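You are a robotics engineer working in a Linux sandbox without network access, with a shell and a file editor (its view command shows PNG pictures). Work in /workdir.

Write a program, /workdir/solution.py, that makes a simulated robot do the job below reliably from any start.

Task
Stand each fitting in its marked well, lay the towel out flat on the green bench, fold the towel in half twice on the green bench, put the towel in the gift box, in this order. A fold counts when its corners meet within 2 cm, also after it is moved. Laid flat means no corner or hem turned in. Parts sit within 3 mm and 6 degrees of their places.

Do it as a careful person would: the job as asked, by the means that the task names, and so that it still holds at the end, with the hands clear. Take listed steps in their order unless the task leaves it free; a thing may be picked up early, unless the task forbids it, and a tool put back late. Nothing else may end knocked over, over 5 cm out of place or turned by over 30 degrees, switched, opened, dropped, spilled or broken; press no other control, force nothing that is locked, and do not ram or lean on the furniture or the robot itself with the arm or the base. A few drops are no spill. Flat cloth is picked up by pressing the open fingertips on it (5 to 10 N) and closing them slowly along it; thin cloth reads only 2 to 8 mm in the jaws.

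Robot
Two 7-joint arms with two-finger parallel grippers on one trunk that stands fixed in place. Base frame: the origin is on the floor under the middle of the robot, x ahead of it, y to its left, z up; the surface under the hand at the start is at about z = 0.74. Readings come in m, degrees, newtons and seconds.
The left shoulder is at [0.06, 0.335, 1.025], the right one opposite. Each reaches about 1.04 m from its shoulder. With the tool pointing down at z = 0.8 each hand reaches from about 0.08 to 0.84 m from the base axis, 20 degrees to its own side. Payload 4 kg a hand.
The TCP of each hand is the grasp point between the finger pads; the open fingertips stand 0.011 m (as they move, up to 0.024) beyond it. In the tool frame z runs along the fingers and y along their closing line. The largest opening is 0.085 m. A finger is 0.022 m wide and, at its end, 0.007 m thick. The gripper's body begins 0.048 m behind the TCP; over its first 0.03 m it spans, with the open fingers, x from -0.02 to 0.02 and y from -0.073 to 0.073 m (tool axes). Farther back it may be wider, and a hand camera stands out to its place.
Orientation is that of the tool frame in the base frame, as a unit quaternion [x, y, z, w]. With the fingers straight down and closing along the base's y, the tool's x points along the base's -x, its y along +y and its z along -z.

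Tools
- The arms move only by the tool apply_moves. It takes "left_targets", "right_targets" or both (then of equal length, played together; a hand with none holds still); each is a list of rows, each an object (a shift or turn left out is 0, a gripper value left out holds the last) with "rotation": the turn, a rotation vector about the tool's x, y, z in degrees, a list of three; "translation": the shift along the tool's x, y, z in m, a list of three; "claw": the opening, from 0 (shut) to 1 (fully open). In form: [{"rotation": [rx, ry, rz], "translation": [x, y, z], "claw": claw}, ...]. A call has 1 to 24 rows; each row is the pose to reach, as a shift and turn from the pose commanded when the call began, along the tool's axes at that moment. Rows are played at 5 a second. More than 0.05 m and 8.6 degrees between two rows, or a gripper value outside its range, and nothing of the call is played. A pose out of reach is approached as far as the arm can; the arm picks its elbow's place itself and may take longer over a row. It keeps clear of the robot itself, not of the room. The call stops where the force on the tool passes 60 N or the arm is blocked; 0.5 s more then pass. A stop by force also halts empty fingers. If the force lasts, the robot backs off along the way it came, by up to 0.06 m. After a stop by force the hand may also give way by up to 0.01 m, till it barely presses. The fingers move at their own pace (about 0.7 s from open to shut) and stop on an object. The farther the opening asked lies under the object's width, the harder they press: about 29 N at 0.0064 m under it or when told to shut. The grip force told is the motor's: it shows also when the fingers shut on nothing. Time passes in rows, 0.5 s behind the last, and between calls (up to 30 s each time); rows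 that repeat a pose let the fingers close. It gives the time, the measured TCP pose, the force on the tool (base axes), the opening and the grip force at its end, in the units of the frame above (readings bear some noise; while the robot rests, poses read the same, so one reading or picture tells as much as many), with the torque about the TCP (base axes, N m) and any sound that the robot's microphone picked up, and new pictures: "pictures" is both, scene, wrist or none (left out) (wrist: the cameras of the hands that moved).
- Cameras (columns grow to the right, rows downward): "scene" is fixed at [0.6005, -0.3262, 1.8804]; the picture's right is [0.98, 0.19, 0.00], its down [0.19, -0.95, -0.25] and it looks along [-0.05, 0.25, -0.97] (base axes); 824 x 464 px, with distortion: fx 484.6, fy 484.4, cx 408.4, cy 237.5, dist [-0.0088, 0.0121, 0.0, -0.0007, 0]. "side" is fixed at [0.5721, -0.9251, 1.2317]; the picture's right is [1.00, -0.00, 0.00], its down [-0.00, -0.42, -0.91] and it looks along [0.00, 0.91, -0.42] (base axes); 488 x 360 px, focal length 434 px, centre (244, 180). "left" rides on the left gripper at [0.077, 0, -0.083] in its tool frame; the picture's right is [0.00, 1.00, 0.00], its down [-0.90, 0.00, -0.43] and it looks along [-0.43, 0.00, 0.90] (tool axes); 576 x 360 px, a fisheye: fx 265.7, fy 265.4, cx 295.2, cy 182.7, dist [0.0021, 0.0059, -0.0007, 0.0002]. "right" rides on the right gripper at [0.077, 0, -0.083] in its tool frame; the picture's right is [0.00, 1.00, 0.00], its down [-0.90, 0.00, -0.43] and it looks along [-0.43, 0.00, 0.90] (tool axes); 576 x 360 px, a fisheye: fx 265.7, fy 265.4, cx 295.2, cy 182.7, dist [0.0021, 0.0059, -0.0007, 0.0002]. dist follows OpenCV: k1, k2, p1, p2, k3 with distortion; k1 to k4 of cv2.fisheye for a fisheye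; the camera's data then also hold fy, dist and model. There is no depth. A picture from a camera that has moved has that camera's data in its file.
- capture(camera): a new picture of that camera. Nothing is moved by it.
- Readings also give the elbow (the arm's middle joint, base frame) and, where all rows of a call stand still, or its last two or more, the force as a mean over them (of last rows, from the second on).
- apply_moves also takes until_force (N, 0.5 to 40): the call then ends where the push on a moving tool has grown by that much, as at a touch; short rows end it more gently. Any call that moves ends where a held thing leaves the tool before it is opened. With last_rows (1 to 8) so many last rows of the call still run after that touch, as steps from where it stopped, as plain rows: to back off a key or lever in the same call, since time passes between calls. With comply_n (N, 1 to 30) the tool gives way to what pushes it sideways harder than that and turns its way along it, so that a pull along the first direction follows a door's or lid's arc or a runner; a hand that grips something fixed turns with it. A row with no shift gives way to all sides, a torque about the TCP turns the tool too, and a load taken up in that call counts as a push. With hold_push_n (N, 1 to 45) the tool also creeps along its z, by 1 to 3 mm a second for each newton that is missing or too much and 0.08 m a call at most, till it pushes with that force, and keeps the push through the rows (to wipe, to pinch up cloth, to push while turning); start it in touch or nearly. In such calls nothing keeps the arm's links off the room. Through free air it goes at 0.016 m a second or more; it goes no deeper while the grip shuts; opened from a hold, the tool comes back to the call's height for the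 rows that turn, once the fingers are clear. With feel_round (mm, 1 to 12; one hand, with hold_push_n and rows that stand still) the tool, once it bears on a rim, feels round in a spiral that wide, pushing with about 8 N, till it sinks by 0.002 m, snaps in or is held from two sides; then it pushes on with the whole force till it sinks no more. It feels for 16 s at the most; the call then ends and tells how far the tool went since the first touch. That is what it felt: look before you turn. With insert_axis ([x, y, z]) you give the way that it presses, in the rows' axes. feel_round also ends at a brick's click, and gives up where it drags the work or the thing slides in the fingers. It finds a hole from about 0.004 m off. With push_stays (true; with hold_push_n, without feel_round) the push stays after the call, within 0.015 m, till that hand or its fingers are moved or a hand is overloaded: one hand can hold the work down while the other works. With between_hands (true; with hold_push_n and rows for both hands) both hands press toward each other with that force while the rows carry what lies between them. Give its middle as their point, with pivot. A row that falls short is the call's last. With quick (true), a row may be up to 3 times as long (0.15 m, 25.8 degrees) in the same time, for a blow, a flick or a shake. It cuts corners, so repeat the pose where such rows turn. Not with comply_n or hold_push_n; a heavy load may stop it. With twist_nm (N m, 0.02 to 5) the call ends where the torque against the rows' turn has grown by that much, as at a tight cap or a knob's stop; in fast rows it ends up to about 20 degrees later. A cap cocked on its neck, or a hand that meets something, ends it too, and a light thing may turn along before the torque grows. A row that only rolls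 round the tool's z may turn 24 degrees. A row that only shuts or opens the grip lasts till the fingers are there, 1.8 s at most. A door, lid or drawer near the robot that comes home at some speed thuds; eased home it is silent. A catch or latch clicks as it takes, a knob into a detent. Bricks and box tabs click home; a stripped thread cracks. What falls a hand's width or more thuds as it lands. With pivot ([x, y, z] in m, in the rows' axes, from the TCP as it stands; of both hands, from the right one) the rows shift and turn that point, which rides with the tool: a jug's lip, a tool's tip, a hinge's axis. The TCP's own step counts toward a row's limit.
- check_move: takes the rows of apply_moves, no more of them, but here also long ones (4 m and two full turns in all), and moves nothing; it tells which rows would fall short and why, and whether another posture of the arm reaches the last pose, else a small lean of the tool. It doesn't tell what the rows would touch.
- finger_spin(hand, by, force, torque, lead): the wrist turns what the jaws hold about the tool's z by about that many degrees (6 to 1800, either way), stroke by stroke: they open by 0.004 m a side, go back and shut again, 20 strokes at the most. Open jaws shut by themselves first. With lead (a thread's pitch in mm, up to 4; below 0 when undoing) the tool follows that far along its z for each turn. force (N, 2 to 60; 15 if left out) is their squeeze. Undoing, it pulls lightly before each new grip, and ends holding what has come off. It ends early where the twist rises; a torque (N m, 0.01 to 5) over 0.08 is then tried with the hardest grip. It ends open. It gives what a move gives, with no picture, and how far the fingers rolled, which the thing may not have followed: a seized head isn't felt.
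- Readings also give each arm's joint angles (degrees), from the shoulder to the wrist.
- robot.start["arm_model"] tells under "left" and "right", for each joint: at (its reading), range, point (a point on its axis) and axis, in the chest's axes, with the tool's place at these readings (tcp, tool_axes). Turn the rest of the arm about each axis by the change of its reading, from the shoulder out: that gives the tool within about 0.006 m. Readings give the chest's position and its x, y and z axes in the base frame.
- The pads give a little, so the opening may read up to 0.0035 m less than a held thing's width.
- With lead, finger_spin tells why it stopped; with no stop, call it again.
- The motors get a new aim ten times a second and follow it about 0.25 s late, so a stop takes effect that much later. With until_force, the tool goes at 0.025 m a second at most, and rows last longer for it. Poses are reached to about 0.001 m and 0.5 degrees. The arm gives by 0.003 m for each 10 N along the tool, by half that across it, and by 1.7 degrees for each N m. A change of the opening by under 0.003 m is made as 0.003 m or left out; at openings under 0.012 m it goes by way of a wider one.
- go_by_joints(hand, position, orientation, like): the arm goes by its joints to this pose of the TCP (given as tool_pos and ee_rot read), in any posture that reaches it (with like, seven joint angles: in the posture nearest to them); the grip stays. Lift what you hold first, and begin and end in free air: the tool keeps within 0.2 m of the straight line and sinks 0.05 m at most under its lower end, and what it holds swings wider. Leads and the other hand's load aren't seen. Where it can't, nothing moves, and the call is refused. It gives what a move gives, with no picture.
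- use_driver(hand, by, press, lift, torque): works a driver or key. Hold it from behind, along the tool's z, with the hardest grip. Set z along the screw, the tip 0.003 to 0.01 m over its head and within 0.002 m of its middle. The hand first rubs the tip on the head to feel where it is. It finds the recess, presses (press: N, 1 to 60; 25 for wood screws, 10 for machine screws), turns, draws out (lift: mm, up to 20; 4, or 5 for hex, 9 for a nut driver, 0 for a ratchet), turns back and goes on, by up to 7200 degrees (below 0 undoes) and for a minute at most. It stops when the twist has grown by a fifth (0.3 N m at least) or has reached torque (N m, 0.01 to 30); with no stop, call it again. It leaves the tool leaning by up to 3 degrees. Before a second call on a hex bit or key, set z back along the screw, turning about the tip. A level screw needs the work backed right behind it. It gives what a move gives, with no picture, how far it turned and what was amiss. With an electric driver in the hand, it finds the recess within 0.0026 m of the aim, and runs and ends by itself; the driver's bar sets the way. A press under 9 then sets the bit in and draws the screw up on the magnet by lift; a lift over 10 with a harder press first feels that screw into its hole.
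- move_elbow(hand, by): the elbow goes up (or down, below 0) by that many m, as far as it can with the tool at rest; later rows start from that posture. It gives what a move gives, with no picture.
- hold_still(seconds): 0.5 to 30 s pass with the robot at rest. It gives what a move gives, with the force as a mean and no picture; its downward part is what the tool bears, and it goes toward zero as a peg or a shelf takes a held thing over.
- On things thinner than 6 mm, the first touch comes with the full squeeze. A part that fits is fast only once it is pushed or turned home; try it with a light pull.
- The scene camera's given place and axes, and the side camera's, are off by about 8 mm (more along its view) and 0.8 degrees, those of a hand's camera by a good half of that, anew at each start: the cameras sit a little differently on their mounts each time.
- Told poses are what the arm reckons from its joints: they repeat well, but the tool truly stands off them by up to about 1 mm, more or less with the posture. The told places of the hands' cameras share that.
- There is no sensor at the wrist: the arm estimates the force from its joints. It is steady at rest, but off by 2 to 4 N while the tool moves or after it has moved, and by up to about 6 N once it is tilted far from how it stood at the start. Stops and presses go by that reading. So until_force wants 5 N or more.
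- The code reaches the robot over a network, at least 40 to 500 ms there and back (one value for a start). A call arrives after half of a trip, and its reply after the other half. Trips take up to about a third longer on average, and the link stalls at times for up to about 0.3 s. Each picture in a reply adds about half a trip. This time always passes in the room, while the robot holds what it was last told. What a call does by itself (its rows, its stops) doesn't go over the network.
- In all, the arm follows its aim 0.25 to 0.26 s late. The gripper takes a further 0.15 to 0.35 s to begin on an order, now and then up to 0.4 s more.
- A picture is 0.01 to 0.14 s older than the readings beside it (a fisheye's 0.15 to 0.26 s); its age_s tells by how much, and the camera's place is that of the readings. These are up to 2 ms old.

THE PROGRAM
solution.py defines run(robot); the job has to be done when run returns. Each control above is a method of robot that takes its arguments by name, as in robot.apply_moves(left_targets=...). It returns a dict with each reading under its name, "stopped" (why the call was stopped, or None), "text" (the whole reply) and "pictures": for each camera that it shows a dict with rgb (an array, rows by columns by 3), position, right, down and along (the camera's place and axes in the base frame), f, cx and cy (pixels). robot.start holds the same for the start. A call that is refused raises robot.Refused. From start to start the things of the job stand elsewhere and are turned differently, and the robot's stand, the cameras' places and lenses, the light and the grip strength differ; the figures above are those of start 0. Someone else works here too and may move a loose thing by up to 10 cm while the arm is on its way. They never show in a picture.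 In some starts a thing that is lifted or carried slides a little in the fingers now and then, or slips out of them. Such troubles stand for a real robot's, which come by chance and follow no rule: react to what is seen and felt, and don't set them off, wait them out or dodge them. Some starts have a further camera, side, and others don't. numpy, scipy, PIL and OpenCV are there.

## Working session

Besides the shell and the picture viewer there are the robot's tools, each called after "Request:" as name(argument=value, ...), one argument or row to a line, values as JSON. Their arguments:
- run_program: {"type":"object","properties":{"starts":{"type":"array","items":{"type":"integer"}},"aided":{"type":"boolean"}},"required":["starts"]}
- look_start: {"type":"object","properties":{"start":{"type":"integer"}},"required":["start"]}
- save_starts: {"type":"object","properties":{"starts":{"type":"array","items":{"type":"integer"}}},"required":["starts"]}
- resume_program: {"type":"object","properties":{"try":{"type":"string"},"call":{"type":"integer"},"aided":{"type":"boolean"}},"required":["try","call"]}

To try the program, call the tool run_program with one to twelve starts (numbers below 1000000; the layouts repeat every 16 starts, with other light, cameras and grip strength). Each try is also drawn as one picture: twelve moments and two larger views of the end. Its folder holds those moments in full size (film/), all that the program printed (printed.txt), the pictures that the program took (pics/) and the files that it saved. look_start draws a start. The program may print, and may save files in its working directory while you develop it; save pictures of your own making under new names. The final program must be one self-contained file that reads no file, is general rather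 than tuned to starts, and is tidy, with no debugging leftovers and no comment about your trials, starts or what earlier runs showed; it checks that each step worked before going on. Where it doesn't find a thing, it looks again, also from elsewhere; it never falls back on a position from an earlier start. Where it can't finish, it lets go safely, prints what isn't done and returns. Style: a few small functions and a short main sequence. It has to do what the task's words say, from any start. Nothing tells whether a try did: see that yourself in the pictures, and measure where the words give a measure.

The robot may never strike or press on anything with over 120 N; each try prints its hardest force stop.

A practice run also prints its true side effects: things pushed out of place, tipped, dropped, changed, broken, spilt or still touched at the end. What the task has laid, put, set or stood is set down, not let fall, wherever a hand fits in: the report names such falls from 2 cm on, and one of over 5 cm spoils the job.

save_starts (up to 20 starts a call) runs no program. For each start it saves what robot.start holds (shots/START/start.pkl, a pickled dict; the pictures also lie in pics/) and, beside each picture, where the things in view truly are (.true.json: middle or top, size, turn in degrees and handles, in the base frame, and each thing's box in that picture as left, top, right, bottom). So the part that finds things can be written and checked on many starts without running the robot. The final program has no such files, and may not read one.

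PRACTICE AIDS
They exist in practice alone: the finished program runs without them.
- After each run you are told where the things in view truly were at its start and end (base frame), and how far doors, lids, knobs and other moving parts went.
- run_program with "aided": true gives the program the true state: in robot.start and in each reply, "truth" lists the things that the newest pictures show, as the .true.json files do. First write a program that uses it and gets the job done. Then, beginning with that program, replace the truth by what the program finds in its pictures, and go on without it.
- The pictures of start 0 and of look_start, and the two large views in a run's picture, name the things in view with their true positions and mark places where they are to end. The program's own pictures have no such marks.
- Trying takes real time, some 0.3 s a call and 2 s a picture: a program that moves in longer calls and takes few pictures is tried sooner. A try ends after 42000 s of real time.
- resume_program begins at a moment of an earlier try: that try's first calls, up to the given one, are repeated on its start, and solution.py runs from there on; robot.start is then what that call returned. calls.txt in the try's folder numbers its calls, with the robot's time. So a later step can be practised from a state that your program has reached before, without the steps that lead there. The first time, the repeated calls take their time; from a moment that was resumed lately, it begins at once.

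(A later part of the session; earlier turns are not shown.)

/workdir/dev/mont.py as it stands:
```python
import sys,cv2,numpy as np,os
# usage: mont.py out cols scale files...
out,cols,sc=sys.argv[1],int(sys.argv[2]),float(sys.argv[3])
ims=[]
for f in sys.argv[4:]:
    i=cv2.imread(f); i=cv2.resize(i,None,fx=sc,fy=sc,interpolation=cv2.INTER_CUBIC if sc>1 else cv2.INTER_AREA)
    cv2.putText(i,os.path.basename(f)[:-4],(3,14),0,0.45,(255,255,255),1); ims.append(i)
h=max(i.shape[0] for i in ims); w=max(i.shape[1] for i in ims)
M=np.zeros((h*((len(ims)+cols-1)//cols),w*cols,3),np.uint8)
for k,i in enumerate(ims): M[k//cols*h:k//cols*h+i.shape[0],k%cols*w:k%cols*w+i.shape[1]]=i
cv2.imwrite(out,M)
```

```bash
cd /workdir; ls runs; for d in runs/*7 runs/*start2; do grep -v "^left_\|^right_\|^chest" $d/printed.txt | cut -c1-330; tail -1 $d/calls.txt; done
```

```text
002_start0
003_start14
003_start2
003_start5
003_start7
move clk 5.5 real 6.5 l:[0.4498, 0.2504, 1.0501] w0.0853 F[-1.8, 1.3, -1.3] r:[0.4994, -0.1502, 1.0502] w0.0853 F[1.3, -1.7, 0.6] 
move clk 6.5 real 4.8 l:[0.45, 0.2503, 1.0501] w0.0853 F[-1.9, 1.4, -1.9] r:[0.4994, -0.1503, 1.0502] w0.0853 F[1.4, -1.5, 0.2] 
   J [-4.4, -2.6, -20.2, 113.8, 8.5, 44.7, -20.8] [0.0379, 0.3338, 1.4449] [27.3, 8.7, -3.1, 101.9, 17.0, 48.8, -39.4] [0.1191, -0.306, 1.4409]
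move clk 8.7 real 4.1 l:[0.45, 0.2503, 1.0501] w0.0853 F[-1.8, 1.4, -1.6] r:[0.465, -0.1884, 0.8693] w0.0853 F[1.5, -0.8, -0.2] 
   J [-4.4, -2.6, -20.2, 113.8, 8.5, 44.7, -20.8] [0.0379, 0.3338, 1.4449] [37.2, 20.4, 12.4, 128.8, 37.7, 11.0, -62.3] [0.181, -0.245, 1.419]
move clk 11.6 real 5.4 l:[0.45, 0.2503, 1.0501] w0.0853 F[-0.7, 1.3, -1.6] r:[0.4952, -0.218, 0.8704] w0.0853 F[-0.8, -1.0, -0.5] 
   J [-4.4, -2.6, -20.2, 113.8, 8.5, 44.7, -20.8] [0.0379, 0.3338, 1.4449] [-27.7, 41.2, -56.3, 105.4, 35.6, 47.3, 27.1] [0.298, -0.4641, 1.3449]
move clk 16.3 real 7.7 l:[0.45, 0.2501, 1.0501] w0.0853 F[-0.3, 1.2, -1.6] r:[0.4949, -0.1577, 0.8697] w0.0853 F[1.5, -0.1, 1.3] 
   J [-4.4, -2.6, -20.2, 113.8, 8.5, 44.7, -20.8] [0.0379, 0.3338, 1.4449] [13.3, 33.2, -12.1, 96.9, 8.3, 50.7, -98.6] [0.285, -0.282, 1.3769]
move clk 19.2 real 5.6 l:[0.45, 0.2501, 1.0501] w0.0853 F[-1.1, 1.7, -1.5] r:[0.4953, -0.1876, 0.9907] w0.0853 F[-1.2, 0.1, 0.4] 
   J [-4.4, -2.6, -20.2, 113.8, 8.5, 44.7, -20.8] [0.0379, 0.3338, 1.4449] [-2.0, 19.9, -30.4, 96.9, 17.3, 58.1, -34.6] [0.2, -0.3409, 1.422]
move clk 22.1 real 5.9 l:[0.4501, 0.2501, 1.0501] w0.0853 F[-1.2, 0.8, -0.9] r:[0.5883, 0.0932, 0.8306] w0.0853 F[0.2, -1.6, 0.0] 
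   J [-4.3, -2.6, -20.2, 113.8, 8.5, 44.7, -20.8] [0.0379, 0.3338, 1.4449] [23.1, 50.2, -27.8, 83.1, 42.7, 30.2, -31.6] [0.3581, -0.2099, 1.2958]
move clk 24.1 real 4.2 l:[0.4501, 0.2499, 1.0502] w0.0853 F[-1.8, 0.5, -0.7] r:[0.7117, -0.0381, 0.8304] w0.0853 F[2.3, -0.6, -0.7] 
   J [-4.3, -2.6, -20.2, 113.8, 8.5, 44.7, -20.8] [0.039, 0.3338, 1.445] [10.5, 54.0, -26.9, 73.6, 37.8, 34.6, -25.5] [0.394, -0.2739, 1.2738]
move clk 25.8 real 3.7 l:[0.45, 0.2502, 1.0502] w0.0853 F[-1.7, 0.4, -0.8] r:[0.6688, 0.0575, 0.8295] w0.0853 F[0.7, -1.3, -0.6] 
   J [-4.4, -2.6, -20.2, 113.8, 8.5, 44.7, -20.8] [0.038, 0.334, 1.4448] [18.5, 55.5, -28.9, 71.2, 40.0, 36.9, -26.2] [0.3891, -0.2259, 1.2651]
move clk 28.1 real 5.1 l:[0.45, 0.25, 1.0502] w0.0853 F[0.2, 1.4, 0.4] r:[0.7095, -0.1727, 0.8292] w0.0853 F[0.4, 0.4, -0.3] 
   J [-4.3, -2.6, -20.2, 113.8, 8.5, 44.7, -20.8] [0.0391, 0.3339, 1.4448] [-0.4, 48.7, -24.1, 85.1, 38.0, 27.8, -28.6] [0.3739, -0.3381, 1.305]
move clk 31.6 real 7.7 l:[0.4939, -0.1585, 0.89] w0.0853 F[0.8, 0.0, 2.4] r:[0.4501, -0.3496, 1.0507] w0.0853 F[1.8, -0.2, -0.2] 
   J [25.0, 45.1, -36.3, 84.3, 34.6, 35.4, -11.9] [0.331, 0.2109, 1.324] [-47.6, -4.7, -38.9, 114.6, -9.3, 44.6, 13.3] [0.0291, -0.306, 1.4441]
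move clk 34.3 real 5.3 l:[0.4946, -0.1884, 0.8907] w0.0853 F[-0.8, 1.0, -0.7] r:[0.4505, -0.3507, 1.0505] w0.0853 F[1.3, -0.6, -0.8] 
   J [47.6, 54.7, -16.1, 50.6, 22.6, 71.3, -62.7] [0.2952, 0.0809, 1.2691] [-47.6, -4.6, -38.7, 114.6, -9.3, 44.6, 13.4] [0.0299, -0.307, 1.4439]
move clk 38.2 real 5.2 l:[0.5965, 0.406, 0.8606] w0.0853 F[-1.1, 1.7, -0.1] r:[0.4504, -0.3501, 1.0504] w0.0853 F[1.9, -1.3, -0.2] 
   J [-26.7, 34.7, -24.4, 104.2, 25.4, 25.6, -12.5] [0.2699, 0.4421, 1.372] [-47.6, -4.6, -38.8, 114.6, -9.3, 44.5, 13.2] [0.0299, -0.307, 1.4439]
move clk 40.2 real 3.4 l:[0.395, 0.4038, 0.8593] w0.0853 F[-0.7, 1.6, 0.2] r:[0.4504, -0.3501, 1.0504] w0.0853 F[1.4, -0.7, 0.7] 
   J [-42.6, 16.7, -29.3, 139.3, 23.3, 7.0, -7.0] [0.143, 0.4148, 1.4291] [-47.6, -4.6, -38.8, 114.6, -9.2, 44.5, 13.2] [0.0299, -0.307, 1.4439]
move clk 42.8 real 3.8 l:[0.745, 0.3552, 0.8596] w0.0853 F[-1.3, -0.5, 0.4] r:[0.4504, -0.35, 1.0504] w0.0853 F[1.3, -1.2, 0.8] 
   J [-14.3, 49.8, -23.1, 72.5, 25.3, 42.2, -14.4] [0.369, 0.414, 1.2981] [-47.5, -4.6, -38.8, 114.6, -9.2, 44.5, 13.2] [0.0291, -0.3071, 1.444]
move clk 45.8 real 4.5 l:[0.5951, 0.2051, 1.2899] w0.0853 F[-1.8, 0.4, -0.6] r:[0.4504, -0.3499, 1.0505] w0.0853 F[1.8, -0.7, 1.2] 
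   J [8.1, 28.4, -25.6, 27.5, 22.4, 106.9, -19.0] [0.256, 0.308, 1.396] [-47.5, -4.6, -38.8, 114.6, -9.2, 44.5, 13.2] [0.0291, -0.3071, 1.444]
move clk 48.8 real 5.1 l:[0.5949, 0.2065, 0.8595] w0.0853 F[-1.0, 1.1, 0.6] r:[0.4505, -0.3501, 1.0504] w0.0853 F[1.5, -1.1, 0.8] 
   J [9.0, 42.7, -7.2, 79.7, 6.1, 58.1, -107.4] [0.3421, 0.2912, 1.335] [-47.5, -4.6, -38.8, 114.6, -9.2, 44.5, 13.2] [0.0291, -0.3071, 1.444]
move clk 54.1 real 7.1 l:[0.5945, 0.2051, 0.8606] w0.0853 F[0.4, 1.0, 1.2] r:[0.4504, -0.3501, 1.0504] w0.0853 F[1.5, -1.5, 0.8] 
   J [-12.4, 53.0, -51.2, 78.4, 41.8, 68.4, 47.4] [0.384, 0.4091, 1.2821] [-47.5, -4.6, -38.8, 114.6, -9.2, 44.5, 13.2] [0.03, -0.3069, 1.444]
move clk 57.1 real 4.7 l:[0.5952, 0.2053, 0.8602] w0.0853 F[-1.3, 1.5, 0.4] r:[0.4504, -0.3501, 1.0504] w0.0853 F[1.5, -1.7, 0.3] 
   J [-3.7, 46.4, -30.8, 78.9, 24.7, 61.4, -31.5] [0.3607, 0.356, 1.317] [-47.5, -4.6, -38.8, 114.6, -9.2, 44.5, 13.2] [0.03, -0.3069, 1.444]
   J [6.4, 43.0, -11.6, 79.5, 8.9, 58.3, -19.8] [0.345, 0.3038, 1.3329] [-47.5, -4.6, -38.8, 114.6, -9.3, 44.5, 13.2] [0.029, -0.307, 1.4441]
1.8, -1.3, 0.1]
move clk 60.3 real 2.2 l:[0.5965, 0.405, 0.8611] w0.0853 F[-0.2, 1.1, 0.2] r:[0.4505, -0.3502, 1.0503] w0.0853 F[1.6, -0.6, 0.1] 
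   J [-19.7, 32.9, -13.9, 105.0, 10.8, 23.0, 0.4] [0.2721, 0.412, 1.3791] [-47.5, -4.6, -38.7, 114.6, -9.3, 44.5, 13.3] [0.03, -0.307, 1.4441]
move clk 62.1 real 3.1 l:[0.5948, 0.2045, 0.8589] w0.0853 F[-0.3, 1.6, 1.0] r:[0.4502, -0.3505, 1.0504] w0.0853 F[0.6, 0.1, 0.0] 
   J [7.7, 43.3, -9.8, 78.8, 8.0, 59.1, -19.0] [0.3459, 0.2969, 1.3321] [-47.5, -4.6, -38.7, 114.7, -9.3, 44.5, 13.3] [0.029, -0.307, 1.4441]
22 62.1 s apply_moves
move clk 5.4 real 7.0 l:[0.4497, 0.2502, 1.0509] w0.0852 F[-2.1, -3.1, 0.4] r:[0.5001, -0.1505, 1.0501] w0.0852 F[-0.9, -3.6, -1.3] 
move clk 6.4 real 4.3 l:[0.4499, 0.2499, 1.0508] w0.0852 F[-0.7, -2.5, 0.1] r:[0.5, -0.1504, 1.0501] w0.0852 F[0.0, -3.6, -2.4] 
   J [14.1, -2.8, -2.4, 113.9, 9.2, 45.4, -21.6] [0.0411, 0.3398, 1.4451] [14.1, 9.5, -18.5, 101.5, 21.1, 49.5, -42.8] [0.127, -0.3189, 1.4401]
move clk 9.0 real 4.9 l:[0.4499, 0.2499, 1.0509] w0.0852 F[-1.8, -2.3, -0.2] r:[0.3511, -0.2605, 0.9065] w0.0852 F[0.1, -0.3, -0.8] 
   J [14.1, -2.8, -2.4, 113.9, 9.2, 45.4, -21.6] [0.0411, 0.3398, 1.4451] [8.5, -0.2, -14.3, 145.6, 40.3, 14.6, -60.3] [0.0582, -0.336, 1.4459]
move clk 9.9 real 2.2 l:[0.4499, 0.2499, 1.0508] w0.0852 F[-1.8, -2.4, -0.1] r:[0.3513, -0.2604, 0.9065] w0.0852 F[0.2, -0.4, -0.8] 
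   J [14.1, -2.8, -2.4, 113.9, 9.2, 45.4, -21.6] [0.0411, 0.3398, 1.4451] [8.5, -0.2, -14.3, 145.5, 40.2, 14.6, -60.2] [0.0582, -0.336, 1.4459]
move clk 12.9 real 5.7 l:[0.45, 0.2498, 1.0509] w0.0852 F[-1.4, -1.6, 0.3] r:[0.3456, -0.2581, 0.8704] w0.0852 F[-1.7, -1.1, -2.2] 
   J [14.1, -2.8, -2.4, 113.9, 9.2, 45.4, -21.6] [0.0411, 0.3398, 1.4451] [5.3, 15.1, -10.4, 128.3, 4.6, 36.8, -89.2] [0.169, -0.325, 1.431]
move clk 15.7 real 5.6 l:[0.4499, 0.2498, 1.0508] w0.0852 F[-0.5, -0.5, -0.3] r:[0.3448, -0.2877, 0.9895] w0.0852 F[-1.3, -0.9, -2.7] 
   J [14.1, -2.8, -2.4, 113.9, 9.2, 45.4, -21.6] [0.0411, 0.3398, 1.4451] [-3.4, -5.5, -12.0, 123.7, 0.4, 51.9, -8.7] [0.018, -0.3329, 1.4431]
move clk 18.1 real 4.4 l:[0.45, 0.2499, 1.0509] w0.0852 F[-2.5, -0.6, -0.4] r:[0.5229, -0.3175, 0.8302] w0.0852 F[0.2, -3.2, -2.0] 
   J [14.1, -2.8, -2.4, 113.9, 9.2, 45.4, -21.6] [0.0411, 0.3398, 1.4451] [0.0, 28.3, -1.3, 126.8, 13.8, -0.2, -12.9] [0.259, -0.335, 1.3949]
move clk 20.2 real 4.1 l:[0.4499, 0.2501, 1.0508] w0.0852 F[-0.7, -0.3, 0.2] r:[0.5323, -0.1372, 0.8296] w0.0852 F[-0.6, -1.1, -0.2] 
   J [14.1, -2.8, -2.4, 113.9, 9.2, 45.4, -21.6] [0.0411, 0.3398, 1.4451] [20.4, 31.9, -2.3, 118.0, 13.5, 5.3, -12.4] [0.27, -0.2579, 1.382]
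move clk 22.0 real 3.5 l:[0.4499, 0.25, 1.0508] w0.0852 F[-2.1, -1.3, 0.3] r:[0.5393, -0.0093, 0.8301] w0.0852 F[0.4, -0.8, -0.3] 
   J [14.1, -2.8, -2.4, 113.9, 9.2, 45.4, -21.6] [0.0411, 0.3398, 1.4451] [28.4, 37.7, -7.5, 104.9, 18.0, 13.4, -15.7] [0.2881, -0.213, 1.3581]
move clk 24.6 real 4.7 l:[0.45, 0.2499, 1.0508] w0.0852 F[-2.9, -0.8, 0.2] r:[0.6021, -0.3031, 0.8292] w0.0852 F[-0.2, 0.2, -1.1] 
   J [14.1, -2.8, -2.4, 113.9, 9.2, 45.4, -21.6] [0.0411, 0.3398, 1.4451] [-1.4, 34.7, -5.2, 111.8, 14.2, 8.8, -12.2] [0.2988, -0.341, 1.3711]
move clk 28.4 real 8.0 l:[0.346, -0.2578, 0.8866] w0.0852 F[-1.5, 0.1, 1.1] r:[0.4499, -0.3488, 1.0504] w0.0852 F[1.0, -0.2, -1.6] 
   J [51.9, 41.9, -22.8, 85.5, 33.7, 33.6, -31.0] [0.2368, 0.114, 1.34] [-20.9, -4.2, -14.9, 115.2, -5.4, 44.2, 8.8] [0.027, -0.324, 1.444]
move clk 31.1 real 5.1 l:[0.3446, -0.2875, 0.8901] w0.0852 F[-1.5, -1.3, 0.8] r:[0.45, -0.3487, 1.0503] w0.0852 F[0.1, -0.2, -1.9] 
   J [66.7, 57.0, -7.8, 44.4, 16.3, 76.1, -74.0] [0.204, 0.0079, 1.255] [-20.9, -4.2, -14.9, 115.2, -5.3, 44.2, 8.8] [0.0281, -0.3241, 1.4439]
move clk 35.0 real 5.7 l:[0.4438, 0.3045, 0.86] w0.0852 F[-2.5, -1.1, 0.1] r:[0.4499, -0.3488, 1.0503] w0.0852 F[-0.7, -1.9, -2.0] 
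   J [-1.5, 17.9, -7.9, 133.3, 25.7, 10.0, -30.1] [0.1879, 0.3391, 1.4249] [-20.9, -4.2, -14.9, 115.2, -5.4, 44.2, 8.8] [0.0281, -0.3241, 1.4439]
move clk 36.8 real 2.7 l:[0.3706, 0.3048, 0.8606] w0.0852 F[-0.9, -1.5, 0.9] r:[0.45, -0.3487, 1.0503] w0.0852 F[-0.4, -1.0, -1.9] 
   J [-0.1, 11.0, -8.1, 145.0, 46.0, 6.0, -52.7] [0.1402, 0.3359, 1.4381] [-20.9, -4.2, -14.9, 115.2, -5.3, 44.2, 8.8] [0.0281, -0.3241, 1.4439]
move clk 39.0 real 3.7 l:[0.5956, 0.2551, 0.8596] w0.0852 F[-0.9, -1.2, 0.9] r:[0.45, -0.3488, 1.0503] w0.0852 F[-2.4, -0.3, -1.5] 
   J [-4.6, 34.0, -20.5, 104.7, 33.7, 26.8, -38.9] [0.2918, 0.354, 1.3751] [-20.9, -4.2, -14.9, 115.2, -5.3, 44.2, 8.8] [0.0281, -0.3241, 1.4439]
move clk 42.9 real 5.9 l:[0.4462, 0.1038, 1.2898] w0.0852 F[-3.1, -1.5, 1.0] r:[0.45, -0.3487, 1.0502] w0.0852 F[-1.3, 0.3, -0.8] 
   J [15.4, 14.0, -36.7, 50.7, 24.3, 103.5, -41.6] [0.1558, 0.3101, 1.434] [-20.8, -4.2, -14.9, 115.2, -5.3, 44.2, 8.7] [0.0281, -0.3241, 1.4439]
move clk 45.9 real 5.1 l:[0.4456, 0.105, 0.8597] w0.0852 F[-0.9, 1.1, 0.1] r:[0.45, -0.3489, 1.0502] w0.0852 F[-1.2, -1.6, -0.7] 
   J [16.9, 33.0, -19.4, 101.6, 14.0, 47.9, -133.1] [0.279, 0.2692, 1.379] [-20.8, -4.2, -14.9, 115.2, -5.3, 44.2, 8.8] [0.0281, -0.3241, 1.4439]
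move clk 51.2 real 7.9 l:[0.4438, 0.1056, 0.8605] w0.0852 F[-0.5, -0.5, 1.5] r:[0.4501, -0.3488, 1.0501] w0.0852 F[-1.1, -1.0, 0.4] 
   J [70.4, 88.4, 118.9, 104.4, -80.8, 117.2, -175.4] [0.2149, -0.061, 1.031] [-20.9, -4.2, -14.9, 115.2, -5.3, 44.2, 8.8] [0.0281, -0.3241, 1.4439]
move clk 52.0 real 1.8 l:[0.4441, 0.1069, 0.8604] w0.0852 F[0.1, 0.3, 1.7] r:[0.4501, -0.3489, 1.0501] w0.0852 F[-1.0, -1.0, 0.5] 
   J [70.3, 88.4, 118.8, 104.4, -80.7, 117.2, -175.3] [0.2159, -0.061, 1.031] [-20.9, -4.2, -14.9, 115.2, -5.3, 44.2, 8.8] [0.0281, -0.3241, 1.4439]
   J [70.3, 88.4, 118.8, 104.4, -80.7, 117.2, -175.3] [0.2159, -0.061, 1.031] [-20.9, -4.2, -14.9, 115.2, -5.3, 44.2, 8.8] [0.0281, -0.3241, 1.4439]
 [-1.0, -1.0, 0.4]
move clk 53.7 real 1.2 l:[0.4435, 0.1088, 0.8606] w0.0852 F[0.0, 0.3, 1.0] r:[0.4501, -0.3489, 1.0501] w0.0852 F[-0.6, -0.4, 0.3] 
   J [69.9, 88.2, 118.7, 104.8, -80.7, 117.3, -175.5] [0.2178, -0.06, 1.033] [-20.8, -4.2, -14.9, 115.2, -5.3, 44.2, 8.8] [0.0281, -0.3241, 1.4439]
move clk 54.5 real 1.2 l:[0.4428, 0.1101, 0.8607] w0.0852 F[-0.4, -0.3, 1.0] r:[0.4501, -0.3488, 1.0501] w0.0852 F[-0.7, -0.2, 0.3] 
   J [69.9, 88.1, 118.7, 105.1, -80.5, 117.2, -175.3] [0.2178, -0.06, 1.033] [-20.9, -4.2, -14.9, 115.2, -5.3, 44.2, 8.8] [0.0281, -0.3241, 1.4439]
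22 54.5 s apply_moves
```

```bash
cd /workdir; cat > dev/kin.py <<'EOF'
import numpy as np, pickle
from scipy.spatial.transform import Rotation as Rot
class Kin:
    def __init__(s, start, h):
        m = start['arm_model'][h]; c = np.array(start['chest position'])
        s.at = np.radians(m['at']); s.pt = np.array(m['point']) + c; s.ax = np.array(m['axis']); s.ax /= np.linalg.norm(s.ax, axis=1)[:, None]
        s.tcp = np.array(m['tcp']) + c; s.R = np.array(m['tool_axes']).T; s.rng = np.radians(m['range'])
    def fk(s, q):
        R, t = np.eye(3), np.zeros(3); P = []; A = []
        for p, a, M in zip(s.pt, s.ax, Rot.from_rotvec(s.ax * (q - s.at)[:, None]).as_matrix()):
            P.append(R @ p + t); A.append(R @ a)
            t = t + R @ (p - M @ p); R = R @ M
        tcp = R @ s.tcp + t; P = np.array(P); A = np.array(A)
        return tcp, R @ s.R, P, np.vstack([np.cross(A, tcp - P).T, A.T])
    def ik(s, q, p, R, it=4, w=np.ones(7), pull=0, rest=None):
        for i in range(it):
            t, M, P, J = s.fk(q)
            e = np.r_[p - t, Rot.from_matrix(R @ M.T).as_rotvec()]
            Jw = J * w
            Ji = w[:, None] * (Jw.T @ np.linalg.inv(Jw @ Jw.T + 1e-5 * np.eye(6)))
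            dq = Ji @ e
            if pull and i == 0: dq += pull * (np.eye(7) - Ji @ J) @ (rest - q)
            q = q + dq
        return q
EOF
cat > /tmp/t.py <<'EOF'
import sys; sys.path.insert(0,'/workdir/dev')
from kin import *
np.set_printoptions(precision=1,suppress=True,linewidth=150)
for st in (7,5):
  S=pickle.load(open(f'/workdir/shots/{st}/start.pkl','rb')); L=pickle.load(open(f'/workdir/runs/003_start{st}/log.pkl','rb'))
  for h in('left','right'):
    K=Kin(S,h)
    for a,b in zip(L[1:],L[2:]):
        p0,p1=np.array(a[h+'_tool_pos']),np.array(b[h+'_tool_pos']); R0,R1=[Rot.from_quat(x[h+'_ee_rot']) for x in(a,b)]
        if np.linalg.norm(p1-p0)<0.01 and (R0.inv()*R1).magnitude()<0.1: continue
        q=np.radians(a[h+'_joint angles']); rv=(R0.inv()*R1).as_rotvec()
        for t in np.linspace(0,1,20)[1:]: q=K.ik(q,p0+(p1-p0)*t,(R0*Rot.from_rotvec(rv*t)).as_matrix(),it=2)
        print(h,np.array(b[h+'_joint angles']),np.degrees(q)-b[h+'_joint angles'],(K.fk(q)[2][3]-b[h+'_elbow'])*1000)
EOF
python3 /tmp/t.py
```

```text
left [ 25.   45.1 -36.3  84.3  34.6  35.4 -11.9] [ 0.5 -0.3  1.   0.1 -1.1 -0.4  0.8] [-2.8 -1.5  1.9]
left [ 47.6  54.7 -16.1  50.6  22.6  71.3 -62.7] [ 0.1  0.   0.3 -0.1 -0.3 -0.   0.1] [-0.4 -0.3  0.2]
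left [-26.7  34.7 -24.4 104.2  25.4  25.6 -12.5] [ 0.2  0.   0.2 -0.  -0.1  0.   0.1] [ 0.3 -0.6  0. ]
left [-42.6  16.7 -29.3 139.3  23.3   7.   -7. ] [-0.4  0.2 -0.5  0.   1.7 -0.1 -1.6] [-0.1  1.1 -0.7]
left [-14.3  49.8 -23.1  72.5  25.3  42.2 -14.4] [ 1.1 -0.4  2.3  0.1 -2.6 -0.6  1.6] [-0.7 -5.8  2.4]
left [  8.1  28.4 -25.6  27.5  22.4 106.9 -19. ] [-0.6  0.  -1.9  0.2  1.2 -0.  -0.4] [1.  2.2 0.2]
left [   9.    42.7   -7.2   79.7    6.1   58.1 -107.4] [-0.8  0.1 -1.5 -0.1  1.2  0.2 -0.9] [ 1.   3.7 -0.8]
left [-12.4  53.  -51.2  78.4  41.8  68.4  47.4] [-0.1  0.1 -0.2 -0.1  0.2  0.2 -0.2] [ 0.1  0.4 -0.7]
left [ -3.7  46.4 -30.8  78.9  24.7  61.4 -31.5] [ 0.3 -0.2  0.6  0.1 -0.6 -0.3  0.5] [-0.1 -1.6  1.4]
left [-19.7  32.9 -13.9 105.   10.8  23.    0.4] [-10.6   2.9 -16.   -0.3  22.4   3.2 -19.7] [ -4.8  46.2 -11.1]
left [  7.7  43.3  -9.8  78.8   8.   59.1 -19. ] [-0.2  0.  -0.6  0.1  0.5 -0.  -0.4] [ 0.3  1.3 -0.4]
right [ 37.2  20.4  12.4 128.8  37.7  11.  -62.3] [-0.4  0.  -0.4 -0.1  0.5  0.1 -0.5] [ 1.1 -0.6 -0.4]
right [-27.7  41.2 -56.3 105.4  35.6  47.3  27.1] [ 2.5 -2.4  5.   0.1 -5.  -1.9  4.4] [-6.4 16.7 11.1]
right [ 13.3  33.2 -12.1  96.9   8.3  50.7 -98.6] [ 0.  0.  0.  0.  0. -0.  0.] [-0.3 -0.3  0.6]
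right [ -2.   19.9 -30.4  96.9  17.3  58.1 -34.6] [ 0.2 -0.   0.1 -0.   0.   0.  -0. ] [-0.2  0.3 -0.4]
right [ 23.1  50.2 -27.8  83.1  42.7  30.2 -31.6] [-0.  -0.   0.1  0.  -0.1 -0.1  0.2] [0.  0.4 0.6]
right [ 10.5  54.  -26.9  73.6  37.8  34.6 -25.5] [-0.5  0.3 -0.9  0.   1.2  0.3 -0.7] [ 1.7 -2.8 -0.7]
right [ 18.5  55.5 -28.9  71.2  40.   36.9 -26.2] [ 0.4 -0.2  0.9  0.1 -1.  -0.3  0.6] [-1.3  1.8  1.6]
right [ -0.4  48.7 -24.1  85.1  38.   27.8 -28.6] [-0.2  0.1 -0.3 -0.1  0.5  0.3 -0.4] [ 0.9 -0.8 -0.9]
right [-47.6  -4.7 -38.9 114.6  -9.3  44.6  13.3] [-1.6 -0.1 -1.4 -0.  -0.2  0.1  0.2] [ 0.3  1.1 -0.3]
left [ 46.2  43.8 -33.   85.4  43.7  37.1 -37.4] [-0.6  0.2 -1.   0.   1.2  0.3 -0.8] [ 3.6  1.3 -1. ]
left [ 63.7  58.3 -17.9  43.2  25.3  78.1 -78.2] [-0.4  0.2 -1.4 -0.   1.2  0.3 -0.5] [ 2.6  0.1 -1.3]
left [ -8.   19.1 -15.4 132.8  36.7  11.  -40.4] [ 0.  -0.  -0.  -0.1  0.5  0.1 -0.6] [-0.1 -0.7  0.2]
left [-23.4  13.8 -35.3 144.7  70.1  11.8 -77.6] [ 25.1  -3.   29.5   0.9 -29.   -6.5  29.9] [ -7.4 -41.9   4.5]
left [-18.3  39.9 -43.2 104.1  56.8  36.9 -57.8] [ 0.4 -0.3  0.9  0.2 -0.6 -0.6  0.5] [-0.7 -2.8  1.7]
left [  2.7  17.9 -62.9  51.6  35.7 106.3 -48.6] [ 0.3  0.1  0.2 -0.1 -0.   0.1 -0. ] [ 0.8 -0.6 -0.2]
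left [   7.    36.2  -35.1  101.6   26.3   50.5 -143.7] [-0.7  0.3 -1.3  0.   1.1  0.3 -1. ] [ 2.7  3.6 -1.4]
left [-10.7  57.7 -76.8 100.5  59.1  73.2   8.7] [ 0.   0.  -0.1  0.1  0.1  0.1 -0.2] [ 0.4  0.3 -0.2]
left [ -5.4  46.1 -59.  100.7  45.   60.4 -70.1] [ 0.2 -0.4  0.7  0.1 -0.6 -0.4  0.4] [-1.5 -1.8  2.5]
left [ -5.1  18.3 -12.7 132.6  33.4  11.5 -37.9] [-30.6   9.5 -41.1  -1.   37.7  16.  -36.7] [ 21.2 101.  -25.6]
left [ 13.3  33.5 -24.7 102.1  18.1  48.  -46.6] [ 0.4 -0.1  0.5  0.  -0.4 -0.1  0.2] [-0.4 -1.4  0.4]
right [ 12.8  -0.3 -10.  145.4  39.2  14.9 -59.3] [-0.1 -0.1 -0.1  0.  -0.  -0.1  0.1] [-0.2  0.1 -0.3]
right [-44.9  18.2 -44.  132.    5.2  31.7  68. ] [ 34.4  -5.3  42.    1.  -22.9   1.7  25. ] [ 5.7 72.4  9.3]
right [ 13.   14.6  -1.5 129.    1.   36.3 -85. ] [-1.1  0.  -1.3 -0.1  0.5  0.  -0.5] [ 1.1 -1.3  0.2]
right [  6.4  -5.4  -3.2 123.8   1.7  51.9 -10.7] [-0.4 -0.1 -0.4 -0.1 -0.   0.1  0.1] [-0.5  0.4 -0.4]
right [ 19.   35.6  -5.  109.5  14.4  10.5 -12.6] [ 0.1  0.   0.1  0.   0.3  0.1 -0.4] [0.1 0.1 0.2]
right [ -6.6  38.   -5.  104.1  10.6  13.   -8.7] [-0.4 -0.  -0.4 -0.   0.8  0.1 -0.6] [ 0.2 -1.6 -0. ]
right [ 16.8  46.4  -9.7  85.4  16.2  24.2 -12.5] [ 1.  -0.1  1.7 -0.  -2.9 -0.2  2.2] [-2.4  4.6  0.6]
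right [  1.1  33.2  -3.7 114.8  14.7   7.2 -13.3] [-0.3 -0.  -0.2 -0.1  0.9  0.1 -0.8] [ 0.1 -1.   0.4]
right [-19.9  -4.2 -13.9 115.2  -5.   44.1   8.9] [-1.7 -0.  -1.5  0.  -0.3  0.   0.3] [-0.2  0.8  0.4]
```

```bash
cd /workdir/runs/003_start7/pics; ls | grep png | tr '\n' ' '; python3 /workdir/dev/mont.py /tmp/a.png 3 1 001_left.png 001_right.png 002_right.png 003_right.png 004_right.png 005_right.png 006_right.png 007_right.png 008_right.png 009_right.png 010_left.png 011_left.png
```

```text
000_left.png 000_right.png 000_scene.png 000_side.png 003_left.png 003_right.png 003_scene.png 004_right.png 005_right.png 007_right.png 008_right.png 010_right.png 011_right.png 012_right.png 014_right.png 015_left.png 015_right.png 017_left.png [ WARN:0@0.014] global loadsave.cpp:275 findDecoder imread_('001_left.png'): can't open/read file: check file path/integrity
Traceback (most recent call last):
  File "/workdir/dev/mont.py", line 6, in <module>
    i=cv2.imread(f); i=cv2.resize(i,None,fx=sc,fy=sc,interpolation=cv2.INTER_CUBIC if sc>1 else cv2.INTER_AREA)
                       ~~~~~~~~~~^^^^^^^^^^^^^^^^^^^^^^^^^^^^^^^^^^^^^^^^^^^^^^^^^^^^^^^^^^^^^^^^^^^^^^^^^^^^^^
cv2.error: OpenCV(4.12.0) /io/opencv/modules/imgproc/src/resize.cpp:4208: error: (-215:Assertion failed) !ssize.empty() in function 'resize'
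```

View /tmp/a.png

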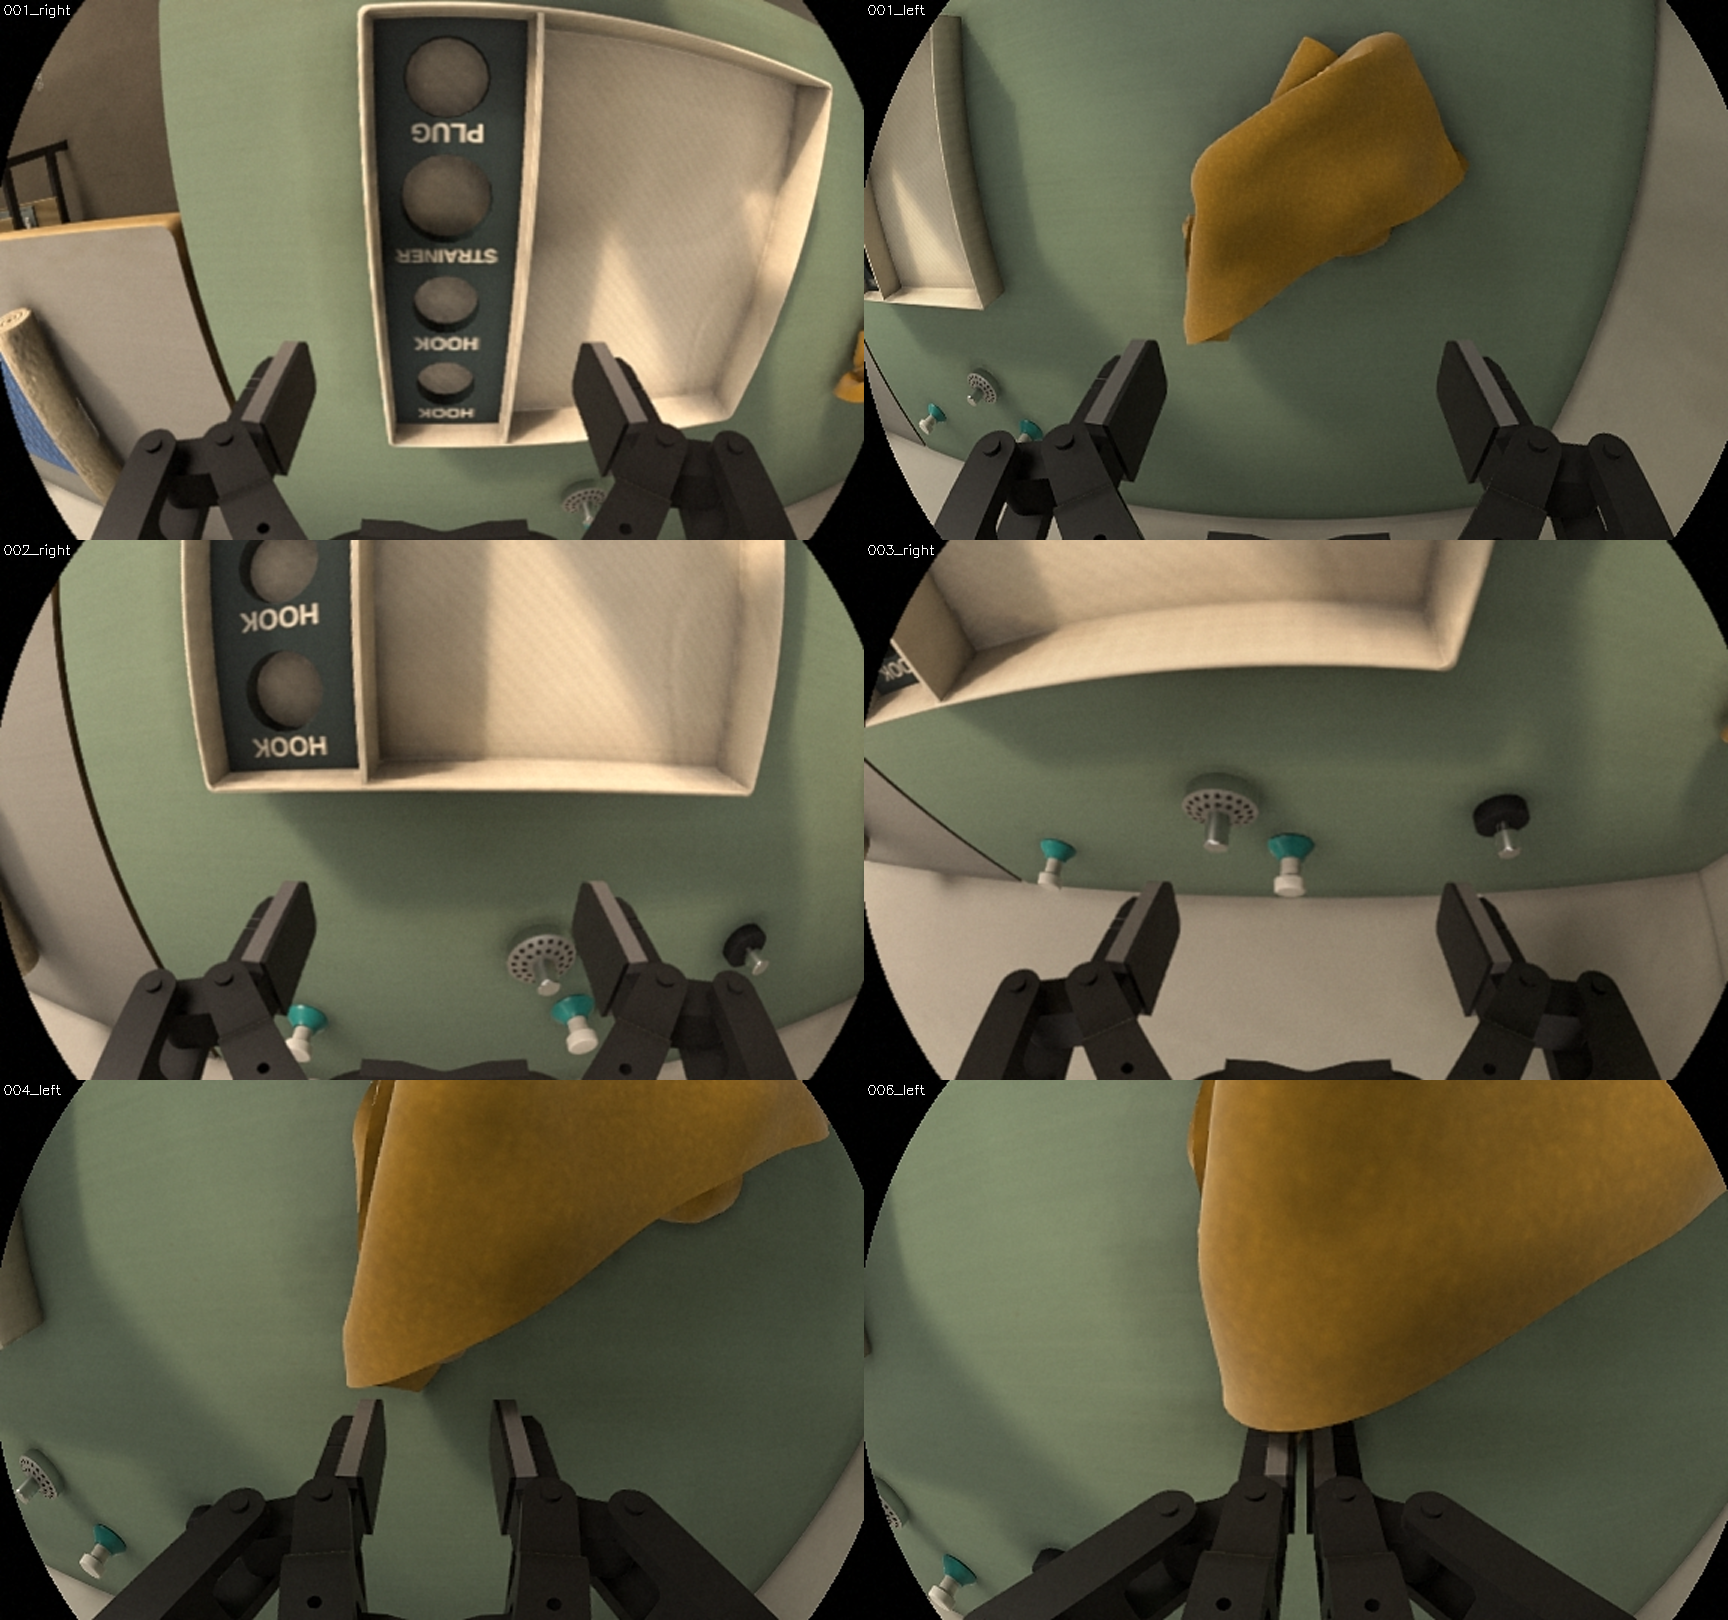

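```bash
cd /workdir/runs/003_start7/pics; python3 /workdir/dev/mont.py /tmp/a.png 3 0.9 003_left.png 003_right.png 004_right.png 005_right.png 007_right.png 008_right.png 010_right.png 011_right.png 012_right.png 014_right.png 015_left.png 017_left.png
```

```text
(no output)
```

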